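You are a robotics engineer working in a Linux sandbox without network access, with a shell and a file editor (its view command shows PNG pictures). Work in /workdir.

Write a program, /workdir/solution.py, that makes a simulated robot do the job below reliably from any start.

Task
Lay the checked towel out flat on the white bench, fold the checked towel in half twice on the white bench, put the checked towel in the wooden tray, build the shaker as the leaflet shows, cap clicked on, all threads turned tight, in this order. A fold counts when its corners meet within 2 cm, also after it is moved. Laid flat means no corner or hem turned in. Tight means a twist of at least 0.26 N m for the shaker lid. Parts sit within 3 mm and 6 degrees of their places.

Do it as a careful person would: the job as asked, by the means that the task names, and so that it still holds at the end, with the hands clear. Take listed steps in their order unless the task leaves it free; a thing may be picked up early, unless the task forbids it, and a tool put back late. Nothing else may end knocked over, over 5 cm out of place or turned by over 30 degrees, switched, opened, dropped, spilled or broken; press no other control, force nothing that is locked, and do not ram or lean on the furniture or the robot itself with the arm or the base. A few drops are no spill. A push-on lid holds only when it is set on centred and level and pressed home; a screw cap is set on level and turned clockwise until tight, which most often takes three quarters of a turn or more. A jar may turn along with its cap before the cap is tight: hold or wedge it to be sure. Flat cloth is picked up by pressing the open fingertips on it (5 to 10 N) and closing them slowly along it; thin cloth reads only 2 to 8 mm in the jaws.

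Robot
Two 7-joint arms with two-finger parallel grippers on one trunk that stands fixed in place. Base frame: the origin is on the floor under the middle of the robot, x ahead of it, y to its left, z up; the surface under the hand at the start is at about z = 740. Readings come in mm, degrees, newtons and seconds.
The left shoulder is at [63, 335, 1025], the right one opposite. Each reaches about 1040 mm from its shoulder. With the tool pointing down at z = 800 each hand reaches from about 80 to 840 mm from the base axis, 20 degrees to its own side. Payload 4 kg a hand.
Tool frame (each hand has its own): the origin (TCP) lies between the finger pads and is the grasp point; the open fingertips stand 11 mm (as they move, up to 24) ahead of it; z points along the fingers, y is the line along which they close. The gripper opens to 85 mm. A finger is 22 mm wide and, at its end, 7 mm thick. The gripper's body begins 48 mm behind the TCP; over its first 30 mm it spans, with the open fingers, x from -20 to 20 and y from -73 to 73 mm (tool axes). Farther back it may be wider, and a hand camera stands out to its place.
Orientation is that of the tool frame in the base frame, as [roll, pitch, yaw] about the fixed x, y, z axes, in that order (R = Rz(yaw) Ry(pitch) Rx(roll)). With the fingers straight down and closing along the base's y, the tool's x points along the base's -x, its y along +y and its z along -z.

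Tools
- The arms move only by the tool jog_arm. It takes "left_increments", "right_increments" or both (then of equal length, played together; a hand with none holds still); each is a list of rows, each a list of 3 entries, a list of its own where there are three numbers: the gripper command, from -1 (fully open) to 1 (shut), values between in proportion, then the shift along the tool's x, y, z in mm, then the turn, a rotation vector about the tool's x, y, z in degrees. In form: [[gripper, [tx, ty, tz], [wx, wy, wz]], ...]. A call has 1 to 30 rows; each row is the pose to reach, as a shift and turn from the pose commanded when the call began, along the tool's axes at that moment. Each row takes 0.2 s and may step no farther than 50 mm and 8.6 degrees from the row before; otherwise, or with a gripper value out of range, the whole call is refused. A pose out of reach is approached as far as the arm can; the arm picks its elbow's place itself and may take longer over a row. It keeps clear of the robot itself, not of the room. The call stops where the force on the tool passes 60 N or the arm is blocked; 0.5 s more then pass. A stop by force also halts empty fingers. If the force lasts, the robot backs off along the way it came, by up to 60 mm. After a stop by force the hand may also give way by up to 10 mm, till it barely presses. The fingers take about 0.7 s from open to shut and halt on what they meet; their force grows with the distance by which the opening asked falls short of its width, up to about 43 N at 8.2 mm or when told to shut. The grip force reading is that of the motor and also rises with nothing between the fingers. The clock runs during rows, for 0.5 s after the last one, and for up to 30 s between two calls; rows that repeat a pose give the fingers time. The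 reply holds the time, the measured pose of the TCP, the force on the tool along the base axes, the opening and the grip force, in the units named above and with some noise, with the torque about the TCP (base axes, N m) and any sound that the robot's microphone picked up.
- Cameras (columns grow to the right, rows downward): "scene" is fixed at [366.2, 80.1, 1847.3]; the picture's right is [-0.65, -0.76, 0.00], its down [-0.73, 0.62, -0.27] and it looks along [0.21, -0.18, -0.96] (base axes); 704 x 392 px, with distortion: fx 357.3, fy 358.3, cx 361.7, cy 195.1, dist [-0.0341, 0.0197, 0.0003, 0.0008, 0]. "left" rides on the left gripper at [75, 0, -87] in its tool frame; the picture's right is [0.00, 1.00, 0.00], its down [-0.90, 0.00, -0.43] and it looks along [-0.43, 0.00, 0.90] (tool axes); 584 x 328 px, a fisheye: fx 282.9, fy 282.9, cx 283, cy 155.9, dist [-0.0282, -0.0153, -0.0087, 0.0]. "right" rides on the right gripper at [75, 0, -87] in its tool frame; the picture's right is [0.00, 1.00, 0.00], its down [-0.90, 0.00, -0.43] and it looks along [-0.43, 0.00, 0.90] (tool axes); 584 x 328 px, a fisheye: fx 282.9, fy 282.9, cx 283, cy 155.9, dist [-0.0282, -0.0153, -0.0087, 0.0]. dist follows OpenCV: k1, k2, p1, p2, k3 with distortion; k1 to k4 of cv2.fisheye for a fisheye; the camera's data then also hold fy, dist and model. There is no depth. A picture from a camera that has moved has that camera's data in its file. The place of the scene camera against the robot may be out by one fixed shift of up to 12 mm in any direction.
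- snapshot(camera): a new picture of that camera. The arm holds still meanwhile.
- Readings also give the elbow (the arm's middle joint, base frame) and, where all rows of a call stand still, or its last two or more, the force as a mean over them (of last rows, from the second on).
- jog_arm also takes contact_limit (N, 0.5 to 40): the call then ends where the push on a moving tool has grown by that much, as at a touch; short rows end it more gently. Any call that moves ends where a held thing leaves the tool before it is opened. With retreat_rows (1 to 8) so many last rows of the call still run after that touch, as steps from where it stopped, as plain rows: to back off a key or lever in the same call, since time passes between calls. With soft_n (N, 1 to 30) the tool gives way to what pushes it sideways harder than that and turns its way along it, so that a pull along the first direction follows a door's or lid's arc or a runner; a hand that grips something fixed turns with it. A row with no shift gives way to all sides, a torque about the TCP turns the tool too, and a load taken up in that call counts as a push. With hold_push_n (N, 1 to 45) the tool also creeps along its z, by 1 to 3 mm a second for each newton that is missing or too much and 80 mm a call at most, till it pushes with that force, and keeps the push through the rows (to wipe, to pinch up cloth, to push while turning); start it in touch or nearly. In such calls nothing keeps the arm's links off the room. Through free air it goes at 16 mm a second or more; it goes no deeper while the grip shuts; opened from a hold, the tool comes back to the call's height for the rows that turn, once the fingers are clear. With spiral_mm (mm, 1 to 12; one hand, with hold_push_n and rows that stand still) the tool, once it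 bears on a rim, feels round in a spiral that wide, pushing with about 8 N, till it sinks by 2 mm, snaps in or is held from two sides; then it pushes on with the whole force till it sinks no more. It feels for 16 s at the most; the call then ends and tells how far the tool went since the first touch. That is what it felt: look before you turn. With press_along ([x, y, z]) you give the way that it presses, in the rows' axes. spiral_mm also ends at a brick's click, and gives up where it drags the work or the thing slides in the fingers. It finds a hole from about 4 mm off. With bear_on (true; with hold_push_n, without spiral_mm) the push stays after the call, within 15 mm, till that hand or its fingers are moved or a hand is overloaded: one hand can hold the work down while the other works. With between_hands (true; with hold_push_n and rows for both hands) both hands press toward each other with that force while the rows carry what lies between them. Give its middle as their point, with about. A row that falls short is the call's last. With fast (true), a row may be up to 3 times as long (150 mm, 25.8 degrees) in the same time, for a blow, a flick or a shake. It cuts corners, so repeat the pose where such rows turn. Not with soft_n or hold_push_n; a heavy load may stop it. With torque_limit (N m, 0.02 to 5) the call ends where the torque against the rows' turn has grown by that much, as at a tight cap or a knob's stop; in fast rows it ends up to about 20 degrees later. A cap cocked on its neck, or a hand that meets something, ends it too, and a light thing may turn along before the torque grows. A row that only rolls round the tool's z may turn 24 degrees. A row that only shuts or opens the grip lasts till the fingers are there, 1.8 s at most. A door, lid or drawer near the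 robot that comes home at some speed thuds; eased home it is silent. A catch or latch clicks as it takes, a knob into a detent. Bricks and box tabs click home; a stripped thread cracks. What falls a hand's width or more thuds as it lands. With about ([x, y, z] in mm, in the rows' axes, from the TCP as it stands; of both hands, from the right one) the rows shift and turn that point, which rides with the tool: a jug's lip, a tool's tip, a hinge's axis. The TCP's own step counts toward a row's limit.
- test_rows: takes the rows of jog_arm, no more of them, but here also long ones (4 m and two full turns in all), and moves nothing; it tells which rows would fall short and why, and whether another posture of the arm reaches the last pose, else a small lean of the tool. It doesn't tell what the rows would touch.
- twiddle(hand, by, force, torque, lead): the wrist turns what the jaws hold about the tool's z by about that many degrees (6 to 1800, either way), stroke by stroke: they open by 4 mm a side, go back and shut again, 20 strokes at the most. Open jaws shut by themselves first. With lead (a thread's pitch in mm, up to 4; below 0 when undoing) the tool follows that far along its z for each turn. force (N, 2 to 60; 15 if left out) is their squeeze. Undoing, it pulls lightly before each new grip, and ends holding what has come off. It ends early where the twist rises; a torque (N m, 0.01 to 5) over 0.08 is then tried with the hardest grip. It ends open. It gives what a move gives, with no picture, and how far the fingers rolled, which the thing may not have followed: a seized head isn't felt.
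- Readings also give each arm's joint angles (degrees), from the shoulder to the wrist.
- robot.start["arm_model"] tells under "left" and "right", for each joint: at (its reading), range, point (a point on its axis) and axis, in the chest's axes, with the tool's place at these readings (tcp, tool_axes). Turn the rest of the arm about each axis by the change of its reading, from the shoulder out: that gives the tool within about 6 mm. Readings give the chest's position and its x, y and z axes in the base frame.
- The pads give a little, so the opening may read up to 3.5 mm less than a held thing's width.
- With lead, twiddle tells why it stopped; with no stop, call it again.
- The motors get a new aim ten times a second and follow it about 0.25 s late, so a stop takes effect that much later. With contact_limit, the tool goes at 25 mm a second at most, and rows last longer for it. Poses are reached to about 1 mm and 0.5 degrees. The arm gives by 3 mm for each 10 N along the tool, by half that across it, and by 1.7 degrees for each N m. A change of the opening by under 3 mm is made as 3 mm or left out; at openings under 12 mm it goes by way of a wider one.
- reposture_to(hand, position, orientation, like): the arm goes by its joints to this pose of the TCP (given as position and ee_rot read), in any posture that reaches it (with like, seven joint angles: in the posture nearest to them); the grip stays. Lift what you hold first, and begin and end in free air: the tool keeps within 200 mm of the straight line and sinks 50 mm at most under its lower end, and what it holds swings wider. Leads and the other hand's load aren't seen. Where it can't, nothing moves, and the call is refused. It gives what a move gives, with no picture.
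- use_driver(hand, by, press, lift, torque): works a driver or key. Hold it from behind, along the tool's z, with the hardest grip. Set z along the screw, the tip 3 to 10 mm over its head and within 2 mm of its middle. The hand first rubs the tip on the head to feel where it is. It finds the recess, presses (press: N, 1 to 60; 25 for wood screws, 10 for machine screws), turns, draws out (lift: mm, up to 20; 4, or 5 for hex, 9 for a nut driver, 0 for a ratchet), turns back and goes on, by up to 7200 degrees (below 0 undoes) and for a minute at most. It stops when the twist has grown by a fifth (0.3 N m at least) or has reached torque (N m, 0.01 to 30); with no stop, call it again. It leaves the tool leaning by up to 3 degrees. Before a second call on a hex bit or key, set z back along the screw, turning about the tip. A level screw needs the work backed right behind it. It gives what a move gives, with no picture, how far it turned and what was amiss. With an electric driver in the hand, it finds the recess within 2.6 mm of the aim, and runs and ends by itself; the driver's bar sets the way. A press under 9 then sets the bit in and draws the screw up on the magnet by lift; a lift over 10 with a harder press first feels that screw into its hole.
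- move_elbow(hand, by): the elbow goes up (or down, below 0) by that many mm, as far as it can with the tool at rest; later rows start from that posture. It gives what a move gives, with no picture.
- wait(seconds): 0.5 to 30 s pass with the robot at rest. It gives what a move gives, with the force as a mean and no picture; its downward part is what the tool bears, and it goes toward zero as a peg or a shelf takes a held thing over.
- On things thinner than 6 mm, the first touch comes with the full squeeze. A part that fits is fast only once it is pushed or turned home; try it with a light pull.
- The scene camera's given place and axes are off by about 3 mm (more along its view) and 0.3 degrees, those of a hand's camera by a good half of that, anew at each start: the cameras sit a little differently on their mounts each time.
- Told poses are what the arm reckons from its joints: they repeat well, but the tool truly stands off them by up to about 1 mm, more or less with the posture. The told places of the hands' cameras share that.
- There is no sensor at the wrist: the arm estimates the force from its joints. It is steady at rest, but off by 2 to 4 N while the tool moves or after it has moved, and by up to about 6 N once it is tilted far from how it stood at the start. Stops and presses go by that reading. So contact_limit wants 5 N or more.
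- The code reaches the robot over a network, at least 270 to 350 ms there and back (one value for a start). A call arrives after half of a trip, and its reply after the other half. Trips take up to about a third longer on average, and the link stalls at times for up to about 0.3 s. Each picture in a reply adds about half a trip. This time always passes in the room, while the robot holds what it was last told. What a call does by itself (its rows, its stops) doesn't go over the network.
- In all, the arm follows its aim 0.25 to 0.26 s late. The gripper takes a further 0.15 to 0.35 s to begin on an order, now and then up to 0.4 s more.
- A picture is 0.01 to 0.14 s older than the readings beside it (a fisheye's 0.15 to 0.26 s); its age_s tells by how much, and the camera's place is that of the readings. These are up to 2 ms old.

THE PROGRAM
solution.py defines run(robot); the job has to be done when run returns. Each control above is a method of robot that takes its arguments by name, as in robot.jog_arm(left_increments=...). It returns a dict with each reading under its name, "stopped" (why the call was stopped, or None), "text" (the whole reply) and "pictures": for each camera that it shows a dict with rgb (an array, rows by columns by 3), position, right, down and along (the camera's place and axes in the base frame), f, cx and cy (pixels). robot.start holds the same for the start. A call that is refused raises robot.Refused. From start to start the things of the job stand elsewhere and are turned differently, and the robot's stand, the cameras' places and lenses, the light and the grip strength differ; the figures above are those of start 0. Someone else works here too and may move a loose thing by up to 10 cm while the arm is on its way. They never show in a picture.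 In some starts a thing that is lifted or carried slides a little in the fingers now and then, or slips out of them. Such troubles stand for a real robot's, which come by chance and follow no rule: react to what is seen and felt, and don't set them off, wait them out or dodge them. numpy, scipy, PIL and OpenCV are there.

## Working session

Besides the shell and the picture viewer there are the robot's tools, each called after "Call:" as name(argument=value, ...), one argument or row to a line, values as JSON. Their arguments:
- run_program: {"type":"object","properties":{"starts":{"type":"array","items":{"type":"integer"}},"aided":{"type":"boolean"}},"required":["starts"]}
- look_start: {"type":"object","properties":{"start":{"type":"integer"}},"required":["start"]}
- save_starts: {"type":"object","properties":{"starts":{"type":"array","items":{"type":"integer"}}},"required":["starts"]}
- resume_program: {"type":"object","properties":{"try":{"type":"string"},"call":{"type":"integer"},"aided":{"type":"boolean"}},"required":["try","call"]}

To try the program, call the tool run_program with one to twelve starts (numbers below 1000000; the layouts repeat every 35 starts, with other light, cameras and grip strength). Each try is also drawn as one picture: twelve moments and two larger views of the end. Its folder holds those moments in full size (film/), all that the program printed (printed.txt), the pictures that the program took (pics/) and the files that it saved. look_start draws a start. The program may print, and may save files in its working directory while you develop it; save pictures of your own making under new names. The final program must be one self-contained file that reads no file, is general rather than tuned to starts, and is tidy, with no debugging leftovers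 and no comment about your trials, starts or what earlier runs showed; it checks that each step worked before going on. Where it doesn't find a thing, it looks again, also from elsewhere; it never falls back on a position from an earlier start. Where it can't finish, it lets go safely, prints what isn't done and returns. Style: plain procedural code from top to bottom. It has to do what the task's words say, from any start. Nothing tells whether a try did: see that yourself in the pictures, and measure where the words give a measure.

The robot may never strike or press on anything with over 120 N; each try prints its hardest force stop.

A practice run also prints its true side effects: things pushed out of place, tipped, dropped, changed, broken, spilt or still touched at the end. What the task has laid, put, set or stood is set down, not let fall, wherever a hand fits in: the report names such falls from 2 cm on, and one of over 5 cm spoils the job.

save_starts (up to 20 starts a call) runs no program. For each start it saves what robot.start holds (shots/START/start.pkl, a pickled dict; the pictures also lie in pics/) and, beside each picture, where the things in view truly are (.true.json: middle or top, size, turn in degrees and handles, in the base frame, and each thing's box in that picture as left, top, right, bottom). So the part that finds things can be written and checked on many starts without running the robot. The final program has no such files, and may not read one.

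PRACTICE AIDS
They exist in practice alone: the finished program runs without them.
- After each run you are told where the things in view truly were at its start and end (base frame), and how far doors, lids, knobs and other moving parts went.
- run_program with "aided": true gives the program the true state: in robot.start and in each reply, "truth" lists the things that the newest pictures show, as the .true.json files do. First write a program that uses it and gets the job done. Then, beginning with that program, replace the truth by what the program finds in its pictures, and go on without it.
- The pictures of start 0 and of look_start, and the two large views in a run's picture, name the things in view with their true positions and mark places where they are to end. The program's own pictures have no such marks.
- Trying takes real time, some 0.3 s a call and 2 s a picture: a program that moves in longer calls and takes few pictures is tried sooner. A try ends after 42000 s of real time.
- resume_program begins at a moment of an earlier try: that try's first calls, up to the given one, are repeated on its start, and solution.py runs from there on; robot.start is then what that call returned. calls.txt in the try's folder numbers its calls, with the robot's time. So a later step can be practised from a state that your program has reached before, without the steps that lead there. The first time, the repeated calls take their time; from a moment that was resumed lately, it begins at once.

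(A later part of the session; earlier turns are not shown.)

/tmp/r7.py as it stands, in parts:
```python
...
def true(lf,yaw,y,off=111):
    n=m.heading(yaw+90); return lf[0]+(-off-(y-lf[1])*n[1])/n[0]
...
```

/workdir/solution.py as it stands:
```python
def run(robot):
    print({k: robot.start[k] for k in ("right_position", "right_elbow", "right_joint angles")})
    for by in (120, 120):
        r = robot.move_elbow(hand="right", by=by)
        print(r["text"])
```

View /workdir/runs/055_start1170/film.png

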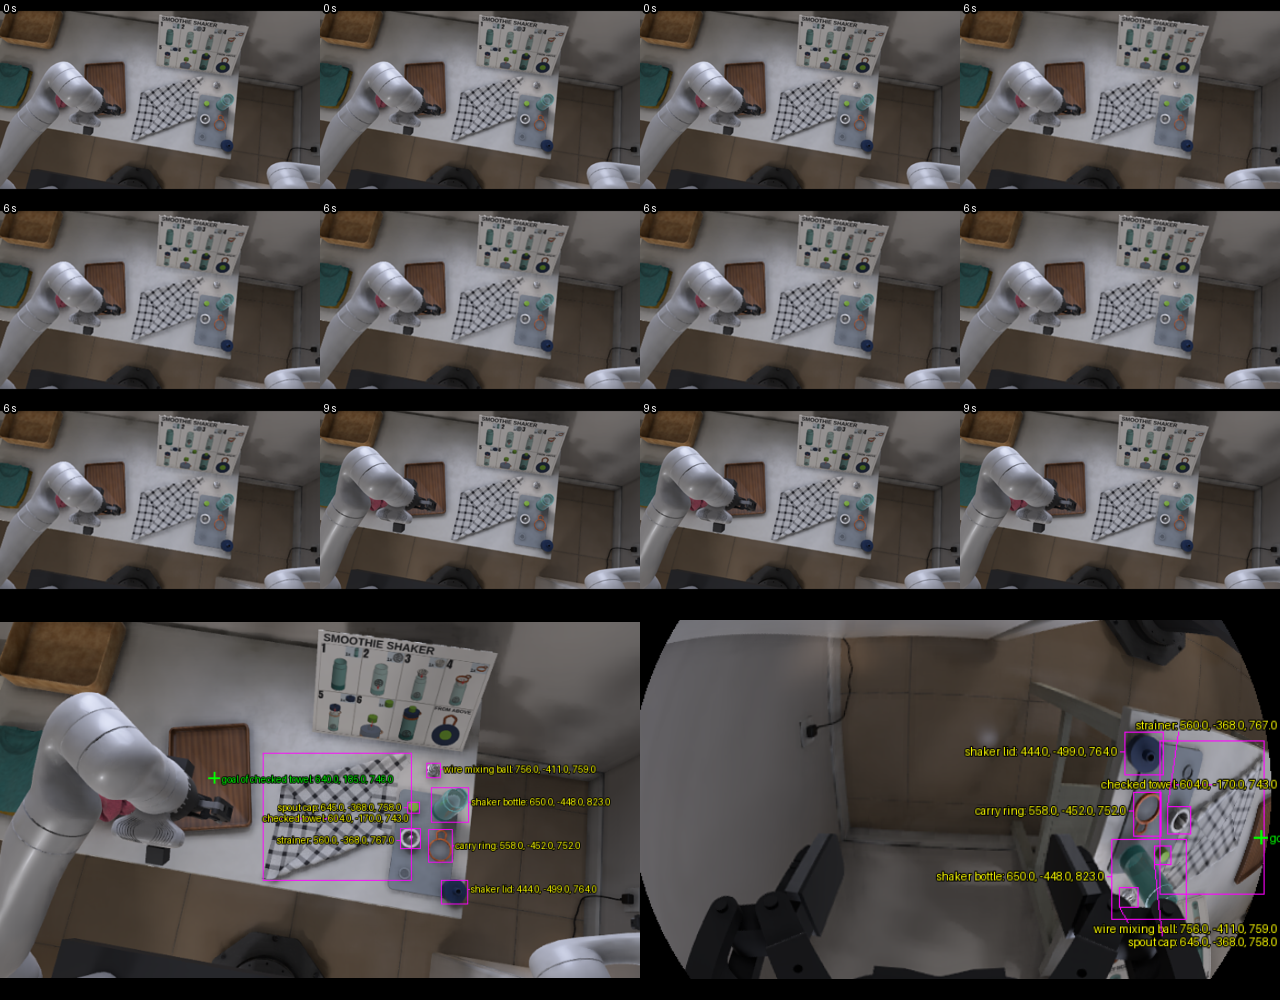

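```bash
cd /workdir; cp final_054.py solution.py; grep -H -B1 "leant on" runs/*/log.txt | cut -c1-260 | tail -90
```

```text
--
runs/011_start1/log.txt-38 t 88.5 w709 r [497.1, -341.4, 1037.7] [178.4, -2.5, 43.7] F [0.0, -0.5, 1.5] M [-0.09, 0.07, 0.17] gap 50.4 0.1 q [-40, 26, -56, 87, 22, 76, 25] el [191, -449, 1407] stopped (right hand): the arm was blocked; the commanded pose is no
runs/011_start1/log.txt:    >> the right upper arm leant on something, up to 55 N
runs/011_start1/log.txt-39 t 89.8 w722 r [504.4, -342.1, 1037.4] [177.5, -2.5, 43.6] F [0.6, -0.6, 1.4] M [-0.13, 0.25, -0.02] gap 50.4 0.0 q [-38, 26, -56, 87, 23, 75, 25] el [195, -447, 1406] stopped in row 2 (right hand): the arm was blocked (upper arm on s
runs/011_start1/log.txt:    >> the right upper arm leant on something, up to 36 N
runs/011_start1/log.txt-40 t 94.2 w760 r [504.8, -343.3, 1013.7] [176.5, -2.7, 43.2] F [0.5, -0.7, 0.2] M [0.07, 0.03, 0.23] gap 13.6 0.1 q [-38, 26, -54, 91, 24, 70, 23] el [199, -448, 1404] 
runs/011_start1/log.txt:    >> the right upper arm leant on something, up to 40 N
runs/011_start1/log.txt-41 t 95.8 w775 r [504.9, -342.4, 1012.8] [176.4, -2.9, 43.2] F [-0.1, -1.1, 0.5] M [0.23, 0.03, 0.23] gap 0.0 27.8 q [-38, 26, -54, 91, 24, 70, 23] el [199, -448, 1404] 
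runs/011_start1/log.txt:    >> the right upper arm leant on something, up to 47 N
--
runs/011_start1/log.txt-42 t 96.9 w785 r [506.7, -343.9, 1036.6] [177.5, -2.8, 43.3] F [-2.0, 0.2, 2.6] M [0.03, -0.19, -0.11] gap 0.0 28.4 q [-38, 26, -55, 87, 22, 75, 25] el [195, -447, 1406] 
runs/011_start1/log.txt:    >> the right upper arm leant on something, up to 52 N
--
runs/011_start1/log.txt-44 t 103.9 w844 r [500.6, -260.3, 1213.2] [-179.9, 0.2, -0.2] F [0.3, -1.2, 0.7] M [0.06, 0.02, 0.0] gap 0.0 28.3 q [-12, 26, -44, 48, 19, 112, -22] el [233, -375, 1406] 
runs/011_start1/log.txt:    >> the right upper arm leant on something, up to 14 N
--
runs/011_start13/log.txt-37 t 93.5 w805 r [397.2, -327.3, 1055.8] [178.6, -0.1, 35.1] F [-1.0, -0.8, 0.3] M [0.02, 0.08, 0.2] gap 30.4 0.0 q [-62, 19, -81, 99, 20, 78, 12] el [112, -450, 1425] 
runs/011_start13/log.txt:    >> the right upper arm leant on something, up to 46 N
runs/011_start13/log.txt-38 t 94.5 w819 r [402.1, -329.0, 1053.8] [177.7, -0.1, 34.9] F [-1.2, -0.6, 0.5] M [0.05, 0.0, 0.13] gap 45.5 0.1 q [-61, 19, -80, 99, 21, 78, 11] el [114, -448, 1425] stopped in row 2 (right hand): the arm was blocked (upper arm on so
runs/011_start13/log.txt:    >> the right upper arm leant on something, up to 59 N
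--
runs/011_start13/log.txt-39 t 96.4 w842 r [429.5, -318.6, 1044.5] [-178.8, -2.1, 34.4] F [-2.0, 0.1, -0.2] M [0.05, 0.02, 0.04] gap 45.5 0.1 q [-53, 21, -72, 96, 19, 76, 12] el [141, -455, 1419] stopped (right hand): the arm was blocked (upper arm on something
runs/011_start13/log.txt:    >> the right upper arm leant on something, up to 61 N
runs/011_start13/log.txt-40 t 99.4 w877 r [652.1, -255.7, 767.6] [-179.7, -0.2, 34.5] F [-1.6, -0.5, 0.9] M [0.2, -0.16, 0.07] gap 45.5 0.1 q [-13, 64, -45, 71, 45, 63, 0] el [423, -423, 1215] 
runs/011_start13/log.txt:    >> the right upper arm leant on something, up to 37 N
--
runs/014_start27/log.txt-63 t 152.5 w1614 r [556.0, -259.8, 1021.9] [-179.9, -24.6, 89.6] F [0.3, -0.6, 1.0] M [-0.08, 0.18, -0.07] gap 85.1 0.0 q [-17, 30, -17, 78, -17, 75, 97] el [254, -397, 1392] 
runs/014_start27/log.txt:    >> the right upper arm leant on something, up to 10 N
runs/014_start27/log.txt-64 t 155.3 w1623 l [542.7, -94.1, 817.4] [-174.3, 0.3, -90.2] F [-1.3, -0.2, -0.5] M [-0.01, -0.11, -0.07] gap 54.4 0.1 q [28, 60, -36, 62, 39, 66, 26] el [382, 165, 1241] 
runs/014_start27/log.txt:    >> the right upper arm leant on something, up to 14 N
runs/014_start27/log.txt-65 t 157.9 w1641 l [542.5, -96.7, 766.9] [-174.4, -0.2, -90.2] F [-0.4, 1.0, 0.6] M [-0.1, 0.0, -0.13] gap 54.4 0.1 q [28, 63, -34, 64, 40, 60, 24] el [392, 157, 1217] 
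runs/014_start27/log.txt:    >> the right upper arm leant on something, up to 11 N
runs/014_start27/log.txt-66 t 161.6 w1682 l [560.3, -96.4, 767.2] [-168.2, 0.0, -89.8] F [-1.5, 0.2, 5.2] M [-0.08, 0.07, -0.01] gap 11.5 0.8 q [30, 62, -31, 67, 44, 55, 19] el [381, 149, 1228] 
runs/014_start27/log.txt:    >> the right upper arm leant on something, up to 12 N
runs/014_start27/log.txt-67 t 168.0 w1782 l [560.7, -95.8, 766.2] [-168.1, -0.1, -89.8] F [0.2, -1.0, 3.2] M [0.1, -0.01, 0.03] gap 2.6 2.7 q [30, 62, -30, 67, 44, 54, 19] el [381, 149, 1228] 
runs/014_start27/log.txt:    >> the right upper arm leant on something, up to 12 N
--
runs/014_start27/log.txt-69 t 171.8 w1836 l [678.6, -92.0, 1020.9] [-162.3, -11.9, -91.6] F [-0.2, -0.6, -0.1] M [0.03, 0.17, 0.03] gap 2.6 3.0 q [24, 54, -40, 36, 36, 75, 43] el [374, 200, 1273] 
runs/014_start27/log.txt:    >> the right upper arm leant on something, up to 12 N
--
runs/014_start27/log.txt-71 t 175.9 w1890 l [759.7, 306.1, 1023.7] [-167.8, -2.2, -82.3] F [-0.1, -0.8, -0.4] M [0.27, -0.12, -0.06] gap 2.6 3.0 q [-8, 54, -39, 34, 33, 86, 69] el [392, 383, 1278] 
runs/014_start27/log.txt:    >> the right upper arm leant on something, up to 13 N
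--
runs/014_start27/log.txt-73 t 180.5 w1971 l [539.0, 272.7, 783.4] [-159.8, 0.0, -81.9] F [-0.5, 0.2, 1.5] M [0.11, 0.0, -0.11] gap 2.9 2.8 q [5, 37, -9, 119, 68, 12, 6] el [315, 315, 1359] 
runs/014_start27/log.txt:    >> the right upper arm leant on something, up to 14 N
runs/014_start27/log.txt-74 t 183.3 w2020 l [504.7, 268.6, 977.6] [-159.7, 0.0, -81.9] F [-0.7, 1.2, 1.5] M [-0.1, -0.03, -0.12] gap 29.4 0.0 q [-22, 16, -43, 110, 29, 43, 45] el [160, 378, 1431] 
runs/014_start27/log.txt:    >> the right upper arm leant on something, up to 15 N
--
runs/026_start12/log.txt-83 t 190.2 w2063 l [321.8, -22.4, 832.7] [-144.3, -1.5, -86.8] F [-6.4, 16.6, 27.1] M [-0.8, -1.05, 0.54] gap 84.4 17.1 q [103, 39, 37, 123, 39, 19, -24] el [5, 69, 1350] 
runs/026_start12/log.txt:    >> the left forearm leant on something, up to 48 N
runs/026_start12/log.txt-84 t 194.5 w2103 l [322.0, -48.0, 756.7] [-149.5, 1.5, -94.5] F [-17.7, 0.2, -10.9] M [-0.03, -1.01, -0.28] gap 77.5 0.2 q [86, 45, 16, 119, 67, 19, -45] el [88, 31, 1319] 
runs/026_start12/log.txt:    >> the left forearm leant on something, up to 50 N
--
runs/026_start14/log.txt-91 t 220.2 w2173 l [288.7, -21.9, 831.3] [-137.9, -4.5, -84.8] F [-0.4, -0.5, -0.4] M [0.31, -0.22, 0.03] gap 85.2 0.1 q [102, 39, 22, 125, 65, 32, -63] el [10, 71, 1352] stopped in row 3 (left hand): the force on the tool passed its l
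runs/026_start14/log.txt:    >> the left forearm leant on something, up to 121 N
--
runs/026_start14/log.txt-93 t 224.0 w2208 l [302.9, -26.9, 812.5] [-142.3, -1.4, -88.8] F [-0.3, 2.4, 11.4] M [1.22, 0.88, -0.59] gap 41.2 32.4 q [93, 39, 16, 124, 69, 29, -57] el [51, 65, 1352] stopped in row 10 (left hand): the arm was blocked (hand on the o
runs/026_start14/log.txt:    >> the left forearm leant on something, up to 54 N
--
runs/026_start7/log.txt-93 t 232.4 w2306 l [304.1, -41.6, 819.1] [-141.5, 0.1, -90.2] F [0.1, -0.2, -0.6] M [0.05, -0.1, 0.01] gap 80.0 0.1 q [100, 40, 25, 121, 58, 27, -45] el [21, 60, 1345] 
runs/026_start7/log.txt:    >> the left forearm leant on something, up to 34 N
--
runs/027_start13/log.txt-65 t 136.8 w553 r [370.2, -315.5, 926.9] [179.6, -0.2, 1.0] F [-1.2, -1.2, -0.4] M [0.3, -0.03, -0.01] gap 37.6 40.0 q [-51, 24, -70, 119, -152, -56, 147] el [156, -464, 1412] stopped in row 6 (right hand): the arm was blocked (upper a
runs/027_start13/log.txt:    >> the right upper arm leant on something, up to 23 N
--
runs/027_start13/log.txt-67 t 138.8 w563 r [370.2, -315.6, 927.1] [179.5, -0.2, 1.1] F [-1.4, -1.1, -0.5] M [0.27, -0.02, -0.02] gap 52.4 0.0 q [-51, 24, -70, 119, -152, -56, 147] el [156, -464, 1412] 
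runs/027_start13/log.txt:    >> the right upper arm leant on something, up to 15 N
--
runs/027_start13/log.txt-68 t 141.6 w571 r [531.1, -111.6, 990.0] [179.5, -0.1, 1.0] F [-1.7, -0.2, 0.0] M [-0.03, 0.04, 0.16] gap 51.9 0.2 q [-3, 42, -57, 73, -145, -82, 130] el [337, -354, 1341] 
runs/027_start13/log.txt:    >> the right upper arm leant on something, up to 12 N
--
runs/027_start29/log.txt-46 t 102.7 w414 r [456.4, -233.3, 941.9] [179.8, 0.1, 0.9] F [0.8, 0.0, 2.0] M [0.17, 0.1, -0.11] gap 60.1 0.0 q [-17, 26, -44, 102, -159, -61, 147] el [232, -390, 1404] stopped in row 7 (right hand): the arm was blocked (upper arm on 
runs/027_start29/log.txt:    >> the right upper arm leant on something, up to 37 N
--
runs/027_start29/log.txt-48 t 105.3 w423 r [447.4, -245.3, 901.7] [179.2, -0.8, 1.3] F [-0.1, 0.9, 1.0] M [0.11, -0.04, -0.13] gap 60.1 0.0 q [-15, 27, -39, 108, -157, -52, 146] el [239, -386, 1401] stopped in row 3 (right hand): the arm was blocked (upper arm
runs/027_start29/log.txt:    >> the right upper arm leant on something, up to 83 N
--
runs/027_start29/log.txt-50 t 109.5 w439 r [445.7, -233.4, 936.6] [179.7, -0.9, 1.9] F [2.4, -1.1, -0.7] M [0.23, 0.37, 0.04] gap 0.0 33.7 q [-16, 24, -42, 105, -160, -58, 148] el [220, -385, 1410] stopped in row 4 (right hand): the arm was blocked (upper arm 
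runs/027_start29/log.txt:    >> the right upper arm leant on something, up to 63 N
--
runs/029_start11/log.txt-83 t 216.6 w2047 r [488.5, -185.0, 828.7] [-171.2, 0.0, -0.9] F [1.0, -0.1, 1.1] M [-0.07, 0.2, 0.23] gap 0.0 32.1 q [-28, 83, -100, 104, 79, 90, -79] el [423, -536, 1084] stopped in row 1 (right hand): the arm was blocked (upper arm o
runs/029_start11/log.txt:    >> the right upper arm leant on something, up to 65 N
--
runs/029_start11/log.txt-    >> left hand out of reach, approached as far as the arm can: row 2 (row 2: the arm would meet the other arm; short by 11.0 mm and 0.0 degrees)
runs/029_start11/log.txt:    >> the right upper arm leant on something, up to 27 N
runs/029_start11/log.txt-85 t 220.2 w2082 l [243.3, -49.3, 811.9] [-145.5, -0.5, 0.5] F [-1.6, -0.9, -0.8] M [-0.01, -0.29, -0.27] gap 0.0 32.1 q [48, 66, -51, 74, -136, -97, 76] el [318, 49, 1202] 
runs/029_start11/log.txt:    >> the right upper arm leant on something, up to 11 N
--
runs/053_start1149/log.txt-3 t 8.0 r [571.4, -205.9, 999.8] [-180, -25, 90] F [-2.2, 1.2, -1.2] gap 85.3 0.2 q [-1, 31, 0, 79, -26, 73, 99] el [276, -338, 1386] hover/swing 
runs/053_start1149/log.txt:    !! the right upper arm leant on something, up to 34 N
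```

```bash
cd /workdir; python3 - <<'E'
import json,glob
names=set()
for f in glob.glob('shots/*/pics/*.true.json'):
    d=json.load(open(f))
    L=d if isinstance(d,list) else d.get('things',d)
    for t in L:
        names.add(t['name'])
print(names)
import pickle
d=pickle.load(open('shots/1170/start.pkl','rb'))
print(d['arm_model']['right'])
print(d['text'][:1500])
E
```

```text
{'linen tray', 'spout cap', 'strainer', 'carry ring', 'white bench', 'checked towel', 'wooden tray', 'wire mixing ball', 'grey draining board', 'pink t-shirt', 'shaker lid', 'shaker leaflet', 'shaker bottle'}
{'at': [-37.92, 51.63, 64.18, 46.92, -45.75, 100.09, -100.12], 'range': [[-175.0, 175.0], [-126.0, 126.0], [-175.0, 175.0], [2.0, 145.0], [-175.0, 175.0], [-117.0, 117.0], [-175.0, 175.0]], 'point': [[60.0, -330.0, -128.4], [56.7, -334.2, 0.0], [182.9, -440.6, 130.6], [317.5, -542.0, 256.7], [358.3, -744.0, 288.6], [376.9, -846.6, 307.1], [377.0, -846.5, 139.6]], 'axis': [[0.0, 0.0, 1.0], [0.6146, 0.7889, 0.0], [-0.6185, 0.4818, -0.6208], [0.7085, 0.0002, -0.7057], [-0.1741, 0.9691, -0.1746], [0.9843, 0.1767, -0.0006], [0.0007, -0.0005, 1.0]], 'slides': [False, False, False, False, False, False, False], 'tcp': [376.9, -846.4, -2.4], 'tool_axes': [[-1.0, -0.001, 0.0007], [-0.001, 1.0, 0.0005], [-0.0007, 0.0005, -1.0]]}
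t: 0.0
left_position: [456.3, 55.1, 1153.3]
left_ee_rot: [-179.9, 0.1, -180.0]
left_force: [0.0, 0.0, 0.0]
left_moment: [0.0, 0.0, 0.0]
left_finger_gap: 85.1
left_finger_force: 0.2
left_joint angles: [31.6, 24.4, -5.5, 55.8, 2.3, 99.8, 143.7]
left_elbow: [210.1, 244.0, 1408.0]
right_position: [376.8, -846.3, 1022.5]
right_ee_rot: [-180.0, 0.0, -180.0]
right_force: [0.0, 0.0, 0.0]
right_moment: [0.0, 0.0, 0.0]
right_finger_gap: 85.1
right_finger_force: 0.1
right_joint angles: [-37.9, 51.6, 64.2, 46.9, -45.8, 100.1, -100.1]
right_elbow: [317.0, -541.9, 1281.9]
chest position: [0.1, 0.2, 1024.8]
chest axes: [[1.0, -0.0002, 0.0], [0.0002, 1.0, 0.0], [0.0, 0.0, 1.0]]
```

```bash
cd /workdir; python3 - <<'E'
import json,glob
for s in range(35):
    for f in glob.glob(f'shots/{s}/pics/*.true.json'):
        d=json.load(open(f)); L=d if isinstance(d,list) else d.get('things',d)
        b=[t for t in L if t['name']=='white bench']
        if b: print(s,b[0]['top'][:2],end='; '); break
E
echo; head -8 runs/053_start1149/log.txt | cut -c1-220; grep -c . /dev/null; grep -l "leant on" runs/0[3-5]*/log.txt; grep -H "hardest press" runs/0[3-5]*/log.txt | head
```

```text
0 [680.0, 210.0]; 1 [730.0, 210.0]; 2 [730.0, 110.0]; 3 [730.0, 210.0]; 4 [680.0, 210.0]; 5 [730.0, 160.0]; 6 [680.0, 210.0]; 7 [680.0, 210.0]; 8 [730.0, 210.0]; 9 [630.0, 110.0]; 10 [630.0, 210.0]; 11 [630.0, 110.0]; 12 [680.0, 210.0]; 13 [630.0, 210.0]; 14 [630.0, 210.0]; 15 [730.0, 160.0]; 16 [680.0, 160.0]; 17 [580.0, 110.0]; 18 [730.0, 260.0]; 19 [680.0, 160.0]; 20 [580.0, 160.0]; 21 [680.0, 160.0]; 22 [680.0, 160.0]; 23 [680.0, 110.0]; 24 [630.0, 160.0]; 25 [730.0, 160.0]; 26 [730.0, 160.0]; 27 [730.0, 260.0]; 28 [680.0, 160.0]; 29 [730.0, 260.0]; 30 [580.0, 210.0]; 31 [680.0, 160.0]; 32 [730.0, 260.0]; 33 [730.0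, 110.0]; 34 [730.0, 260.0]; 
    >> variant None {}
    >> STEP laying the towel flat 0.0
1 t 3.2 l [430.2, 200.0, 1079.6] [180, 0, -120] F [0.1, 0.7, -1.5] gap 85.3 0.1 q [17, 11, -3, 88, 1, 81, 100] el [140, 311, 1438] find_scene/swing 
2 snap left 85.3 
   TW  2 [[397, 93, 744], [636, -79, 743], [773, -248, 741], [538, -53, 742]] 0.57 762.0
   TR [630.0, 257.0, 746.0] -21.0
   AT bottle [789.0, -308.0, 798.0] 65 90.0 [734.0, 861.0]
   AT ball [428.0, -280.0, 767.0] 0 150.0 [748.0, 786.0]
0
runs/053_start1149/log.txt
```

Call:
save_starts(
  starts=[1149,1177,1158,2113,2115,2118,2127,2129,2148,2150,2153,2162,2164,2183,2185,2188,2197,2199,2218,2220],
)

```text
shots/1149: start.pkl, pics/000_scene.true.json, pics/000_right.true.json, pics/000_left.true.json
shots/1177: start.pkl, pics/000_scene.true.json, pics/000_right.true.json, pics/000_left.true.json
shots/1158: start.pkl, pics/000_scene.true.json, pics/000_right.true.json, pics/000_left.true.json
shots/2113: start.pkl, pics/000_scene.true.json, pics/000_right.true.json, pics/000_left.true.json
shots/2115: start.pkl, pics/000_scene.true.json, pics/000_right.true.json, pics/000_left.true.json
shots/2118: start.pkl, pics/000_scene.true.json, pics/000_right.true.json, pics/000_left.true.json
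shots/2127: start.pkl, pics/000_scene.true.json, pics/000_right.true.json, pics/000_left.true.json
shots/2129: start.pkl, pics/000_scene.true.json, pics/000_right.true.json, pics/000_left.true.json
shots/2148: start.pkl, pics/000_scene.true.json, pics/000_right.true.json, pics/000_left.true.json
shots/2150: start.pkl, pics/000_scene.true.json, pics/000_right.true.json, pics/000_left.true.json
shots/2153: start.pkl, pics/000_scene.true.json, pics/000_right.true.json, pics/000_left.true.json
shots/2162: start.pkl, pics/000_scene.true.json, pics/000_right.true.json, pics/000_left.true.json
shots/2164: start.pkl, pics/000_scene.true.json, pics/000_right.true.json, pics/000_left.true.json
shots/2183: start.pkl, pics/000_scene.true.json, pics/000_right.true.json, pics/000_left.true.json
shots/2185: start.pkl, pics/000_scene.true.json, pics/000_right.true.json, pics/000_left.true.json
shots/2188: start.pkl, pics/000_scene.true.json, pics/000_right.true.json, pics/000_left.true.json
shots/2197: start.pkl, pics/000_scene.true.json, pics/000_right.true.json, pics/000_left.true.json
shots/2199: start.pkl, pics/000_scene.true.json, pics/000_right.true.json, pics/000_left.true.json
shots/2218: start.pkl, pics/000_scene.true.json, pics/000_right.true.json, pics/000_left.true.json
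shots/2220: start.pkl, pics/000_scene.true.json, pics/000_right.true.json, pics/000_left.true.json
```

```bash
cd /workdir; cat > /tmp/st.py <<'E'
import pickle,glob,sys,numpy as np
B={0:(680,210),1:(730,210),2:(730,110),3:(730,210),4:(680,210),5:(730,160),6:(680,210),7:(680,210),8:(730,210),9:(630,110),10:(630,210),11:(630,110),12:(680,210),13:(630,210),14:(630,210),15:(730,160),16:(680,160),17:(580,110),18:(730,260),19:(680,160),20:(580,160),21:(680,160),22:(680,160),23:(680,110),24:(630,160),25:(730,160),26:(730,160),27:(730,260),28:(680,160),29:(730,260),30:(580,210),31:(680,160),32:(730,260),33:(730,110),34:(730,260)}
def load(s): return pickle.load(open(f'/workdir/shots/{s}/start.pkl','rb'))
def allstarts(): return sorted(int(f.split('/')[-2]) for f in glob.glob('/workdir/shots/*/start.pkl'))
if __name__=='__main__':
  lo=int(sys.argv[1])
  for s in allstarts():
    if s<lo: continue
    d=load(s); r=lambda v:[round(a) for a in v]
    print(s,s%35,B[s%35],r(d['right_position']),r(d['right_elbow']),r(d['right_joint angles'][:4]),'|',r(d['left_position']),r(d['left_joint angles'][:3]))
E
python3 /tmp/st.py 1100
```

```text
1149 29 (730, 260) [454, -298, 1100] [161, -411, 1425] [-35, 19, -56, 82] | [445, 115, 1069] [10, 20, -28]
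1158 3 (730, 210) [417, -348, 1137] [140, -490, 1406] [-60, 26, -89, 82] | [442, 126, 1068] [6, 20, -32]
1168 13 (630, 210) [384, -253, 1140] [205, -502, 1381] [128, -33, 71, 88] | [456, 57, 1153] [30, 24, -8]
1170 15 (730, 160) [377, -846, 1022] [317, -542, 1282] [-38, 52, 64, 47] | [456, 55, 1153] [32, 24, -6]
1177 22 (680, 160) [471, -330, 1048] [256, -556, 1321] [-47, 46, -96, 88] | [456, 64, 1098] [24, 24, -16]
2113 13 (630, 210) [387, -249, 1128] [153, -458, 1415] [-50, 23, -92, 87] | [366, 84, 1150] [30, 11, -12]
2115 15 (730, 160) [438, -322, 1095] [172, -489, 1398] [-52, 28, -84, 86] | [455, 65, 1105] [23, 24, -17]
2118 18 (730, 260) [381, -257, 1116] [110, -416, 1434] [-54, 14, -83, 90] | [444, 118, 1106] [8, 20, -32]
2127 27 (730, 260) [375, -267, 1141] [91, -400, 1439] [106, -11, 81, 90] | [436, 148, 1138] [5, 16, -30]
2129 29 (730, 260) [365, -692, 1103] [257, -397, 1391] [-16, 29, 60, 70] | [447, 106, 1114] [14, 20, -25]
2148 13 (630, 210) [374, -266, 1147] [89, -397, 1439] [105, -11, 81, 89] | [447, 108, 1082] [13, 20, -25]
2150 15 (730, 160) [464, -368, 1076] [175, -249, 1422] [39, 19, 62, 88] | [375, 34, 1058] [39, 17, -6]
2153 18 (730, 260) [499, -307, 1066] [207, -192, 1394] [46, 28, 70, 83] | [444, 120, 1111] [12, 19, -24]
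2162 27 (730, 260) [413, -202, 1086] [166, -395, 1427] [-27, 18, -64, 88] | [441, 130, 1113] [8, 18, -29]
2164 29 (730, 260) [498, -219, 1049] [235, -385, 1403] [-15, 26, -47, 80] | [434, 150, 1102] [0, 17, -35]
2183 13 (630, 210) [441, -318, 1145] [167, -468, 1408] [-49, 25, -81, 77] | [452, 88, 1071] [17, 22, -22]
2185 15 (730, 160) [499, -379, 1047] [216, -252, 1408] [29, 24, 54, 85] | [453, 82, 1100] [20, 22, -19]
2188 18 (730, 260) [410, -208, 1086] [159, -396, 1429] [-29, 17, -64, 89] | [367, 83, 1142] [31, 11, -10]
2197 27 (730, 260) [489, -236, 1046] [212, -371, 1415] [-13, 22, -37, 83] | [364, 94, 1140] [35, 10, -4]
2199 29 (730, 260) [365, -692, 1089] [257, -396, 1391] [-16, 29, 59, 72] | [439, 133, 1047] [3, 20, -35]
2218 13 (630, 210) [409, -357, 1152] [112, -257, 1436] [61, 11, 82, 83] | [447, 109, 1094] [10, 21, -29]
2220 15 (730, 160) [368, -853, 1023] [327, -548, 1267] [-38, 54, 73, 47] | [459, 28, 1152] [40, 27, 5]
```

Call:
save_starts(
  starts=[3010,3011,3012,3013,3014,3015,3016,3017,3018,3019,3020,3021,3022,3023,3024,3025,3026,3027,3028,3029],
)

```text
shots/3010: start.pkl, pics/000_scene.true.json, pics/000_right.true.json, pics/000_left.true.json
shots/3011: start.pkl, pics/000_scene.true.json, pics/000_right.true.json, pics/000_left.true.json
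shots/3012: start.pkl, pics/000_scene.true.json, pics/000_right.true.json, pics/000_left.true.json
shots/3013: start.pkl, pics/000_scene.true.json, pics/000_right.true.json, pics/000_left.true.json
shots/3014: start.pkl, pics/000_scene.true.json, pics/000_right.true.json, pics/000_left.true.json
shots/3015: start.pkl, pics/000_scene.true.json, pics/000_right.true.json, pics/000_left.true.json
shots/3016: start.pkl, pics/000_scene.true.json, pics/000_right.true.json, pics/000_left.true.json
shots/3017: start.pkl, pics/000_scene.true.json, pics/000_right.true.json, pics/000_left.true.json
shots/3018: start.pkl, pics/000_scene.true.json, pics/000_right.true.json, pics/000_left.true.json
shots/3019: start.pkl, pics/000_scene.true.json, pics/000_right.true.json, pics/000_left.true.json
shots/3020: start.pkl, pics/000_scene.true.json, pics/000_right.true.json, pics/000_left.true.json
shots/3021: start.pkl, pics/000_scene.true.json, pics/000_right.true.json, pics/000_left.true.json
shots/3022: start.pkl, pics/000_scene.true.json, pics/000_right.true.json, pics/000_left.true.json
shots/3023: start.pkl, pics/000_scene.true.json, pics/000_right.true.json, pics/000_left.true.json
shots/3024: start.pkl, pics/000_scene.true.json, pics/000_right.true.json, pics/000_left.true.json
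shots/3025: start.pkl, pics/000_scene.true.json, pics/000_right.true.json, pics/000_left.true.json
shots/3026: start.pkl, pics/000_scene.true.json, pics/000_right.true.json, pics/000_left.true.json
shots/3027: start.pkl, pics/000_scene.true.json, pics/000_right.true.json, pics/000_left.true.json
shots/3028: start.pkl, pics/000_scene.true.json, pics/000_right.true.json, pics/000_left.true.json
shots/3029: start.pkl, pics/000_scene.true.json, pics/000_right.true.json, pics/000_left.true.json
```

Call:
save_starts(
  starts=[3030,3031,3032,3033,3034,3035,3036,3037,3038,3039,3040,3041,3042,3043,3044,3074,3077,3079,3109,3114],
)

```text
shots/3030: start.pkl, pics/000_scene.true.json, pics/000_right.true.json, pics/000_left.true.json
shots/3031: start.pkl, pics/000_scene.true.json, pics/000_right.true.json, pics/000_left.true.json
shots/3032: start.pkl, pics/000_scene.true.json, pics/000_right.true.json, pics/000_left.true.json
shots/3033: start.pkl, pics/000_scene.true.json, pics/000_right.true.json, pics/000_left.true.json
shots/3034: start.pkl, pics/000_scene.true.json, pics/000_right.true.json, pics/000_left.true.json
shots/3035: start.pkl, pics/000_scene.true.json, pics/000_right.true.json, pics/000_left.true.json
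shots/3036: start.pkl, pics/000_scene.true.json, pics/000_right.true.json, pics/000_left.true.json
shots/3037: start.pkl, pics/000_scene.true.json, pics/000_right.true.json, pics/000_left.true.json
shots/3038: start.pkl, pics/000_scene.true.json, pics/000_right.true.json, pics/000_left.true.json
shots/3039: start.pkl, pics/000_scene.true.json, pics/000_right.true.json, pics/000_left.true.json
shots/3040: start.pkl, pics/000_scene.true.json, pics/000_right.true.json, pics/000_left.true.json
shots/3041: start.pkl, pics/000_scene.true.json, pics/000_right.true.json, pics/000_left.true.json
shots/3042: start.pkl, pics/000_scene.true.json, pics/000_right.true.json, pics/000_left.true.json
shots/3043: start.pkl, pics/000_scene.true.json, pics/000_right.true.json, pics/000_left.true.json
shots/3044: start.pkl, pics/000_scene.true.json, pics/000_right.true.json, pics/000_left.true.json
shots/3074: start.pkl, pics/000_scene.true.json, pics/000_right.true.json, pics/000_left.true.json
shots/3077: start.pkl, pics/000_scene.true.json, pics/000_right.true.json, pics/000_left.true.json
shots/3079: start.pkl, pics/000_scene.true.json, pics/000_right.true.json, pics/000_left.true.json
shots/3109: start.pkl, pics/000_scene.true.json, pics/000_right.true.json, pics/000_left.true.json
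shots/3114: start.pkl, pics/000_scene.true.json, pics/000_right.true.json, pics/000_left.true.json
```

```bash
cd /workdir; python3 /tmp/st.py 3000; python3 - <<'E'
import glob,re
# first right-hand pose in earlier dev logs is not the start; list how far start postures went in the runs with move_elbow
E
```

```text
3010 0 (680, 210) [369, -274, 1132] [100, -436, 1430] [-63, 16, -94, 89] | [456, 58, 1154] [30, 24, -8]
3011 1 (730, 210) [386, -250, 1120] [150, -458, 1415] [-50, 23, -92, 88] | [458, 45, 1152] [34, 25, -2]
3012 2 (730, 110) [449, -433, 1128] [178, -274, 1425] [29, 17, 63, 79] | [455, 64, 1120] [23, 24, -18]
3013 3 (730, 210) [470, -272, 1078] [202, -435, 1407] [-34, 26, -64, 82] | [375, 31, 1052] [39, 18, -6]
3014 4 (680, 210) [485, -373, 1066] [201, -243, 1412] [35, 22, 60, 85] | [456, 66, 1118] [22, 24, -20]
3015 5 (730, 160) [464, -422, 1088] [189, -270, 1421] [28, 19, 59, 84] | [456, 62, 1132] [24, 24, -18]
3016 6 (680, 210) [455, -296, 1061] [175, -433, 1416] [-38, 22, -62, 88] | [538, 74, 1076] [17, 35, -24]
3017 7 (680, 210) [398, -232, 1152] [138, -407, 1431] [-39, 16, -74, 80] | [540, 57, 1070] [20, 36, -20]
3018 8 (730, 210) [453, -300, 1094] [160, -412, 1425] [-36, 19, -56, 84] | [455, 68, 1063] [23, 24, -16]
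3019 9 (630, 110) [382, -465, 1149] [96, -335, 1444] [2, 4, 28, 83] | [458, -37, 1154] [41, 35, -4]
3020 10 (630, 210) [383, -255, 1135] [85, -356, 1444] [-34, 6, -52, 86] | [538, 74, 1061] [16, 35, -24]
3021 11 (630, 110) [409, -475, 1122] [150, -296, 1434] [26, 12, 62, 84] | [459, -33, 1145] [44, 34, 5]
3022 12 (680, 210) [445, -311, 1090] [157, -186, 1408] [60, 23, 84, 89] | [446, 112, 1078] [12, 20, -25]
3023 13 (630, 210) [446, -312, 1116] [201, -506, 1381] [-48, 33, -90, 81] | [452, 78, 1125] [24, 22, -15]
3024 14 (630, 210) [478, -406, 1083] [199, -262, 1416] [29, 21, 58, 83] | [452, 79, 1084] [20, 23, -19]
3025 15 (730, 160) [382, -258, 1135] [173, -489, 1398] [123, -28, 74, 90] | [374, 41, 1058] [36, 17, -9]
3026 16 (680, 160) [443, -373, 1090] [151, -262, 1430] [41, 15, 63, 89] | [459, 34, 1154] [30, 27, -12]
3027 17 (580, 110) [445, -504, 1101] [195, -314, 1423] [10, 18, 50, 80] | [460, 20, 1141] [35, 28, -6]
3028 18 (730, 260) [391, -243, 1106] [131, -419, 1430] [-46, 17, -79, 90] | [432, 156, 1144] [7, 15, -25]
3029 19 (680, 160) [372, -272, 1141] [137, -478, 1411] [-58, 24, -100, 87] | [541, 45, 1098] [24, 37, -16]
3030 20 (580, 160) [475, -442, 1051] [223, -259, 1406] [27, 24, 63, 87] | [543, -24, 1081] [32, 44, -15]
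3031 21 (680, 160) [450, -436, 1118] [198, -249, 1414] [34, 21, 74, 81] | [539, 69, 1072] [18, 35, -22]
3032 22 (680, 160) [472, -342, 1088] [192, -486, 1393] [-47, 30, -75, 81] | [541, 58, 1062] [15, 38, -33]
3033 23 (680, 110) [452, -531, 1088] [208, -334, 1419] [1, 20, 42, 78] | [459, 29, 1153] [33, 28, -7]
3034 24 (630, 160) [423, -342, 1128] [169, -520, 1384] [117, -32, 79, 86] | [460, 21, 1153] [38, 28, 1]
3035 25 (730, 160) [455, -432, 1116] [202, -245, 1412] [34, 22, 74, 80] | [459, 30, 1153] [32, 28, -11]
3036 26 (730, 160) [388, -247, 1110] [146, -449, 1419] [-49, 21, -88, 90] | [456, 61, 1120] [25, 24, -16]
3037 27 (730, 260) [418, -191, 1144] [155, -362, 1434] [-14, 14, -48, 77] | [439, 134, 1086] [5, 18, -32]
3038 28 (680, 160) [514, -431, 1069] [251, -258, 1393] [23, 28, 60, 77] | [457, 53, 1150] [25, 26, -19]
3039 29 (730, 260) [458, -291, 1093] [167, -407, 1425] [-32, 19, -53, 83] | [449, 97, 1067] [16, 22, -23]
3040 30 (580, 210) [446, -311, 1074] [195, -501, 1385] [-49, 32, -85, 88] | [455, 64, 1136] [25, 24, -16]
3041 31 (680, 160) [501, -377, 1083] [224, -229, 1399] [34, 26, 66, 79] | [542, 32, 1061] [22, 39, -24]
3042 32 (730, 260) [407, -214, 1104] [135, -371, 1437] [-23, 12, -52, 87] | [365, 90, 1146] [30, 11, -11]
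3043 33 (730, 110) [432, -331, 1125] [187, -520, 1378] [121, -34, 80, 85] | [459, 28, 1153] [27, 29, -22]
3044 34 (730, 260) [364, -692, 1093] [321, -385, 1350] [-10, 38, 83, 72] | [430, 163, 1077] [2, 15, -29]
3074 29 (730, 260) [365, -691, 1080] [258, -396, 1391] [-16, 29, 59, 74] | [432, 160, 1057] [-14, 22, -55]
3077 32 (730, 260) [396, -234, 1147] [111, -369, 1441] [-30, 10, -55, 82] | [450, 98, 1061] [15, 22, -24]
3079 34 (730, 260) [406, -215, 1118] [135, -375, 1437] [-26, 13, -55, 85] | [444, 119, 1079] [6, 21, -34]
3109 29 (730, 260) [473, -266, 1046] [188, -382, 1422] [-19, 20, -39, 87] | [441, 131, 1086] [3, 20, -36]
3114 34 (730, 260) [389, -245, 1134] [96, -360, 1443] [-30, 7, -51, 86] | [432, 158, 1094] [-3, 17, -39]
```

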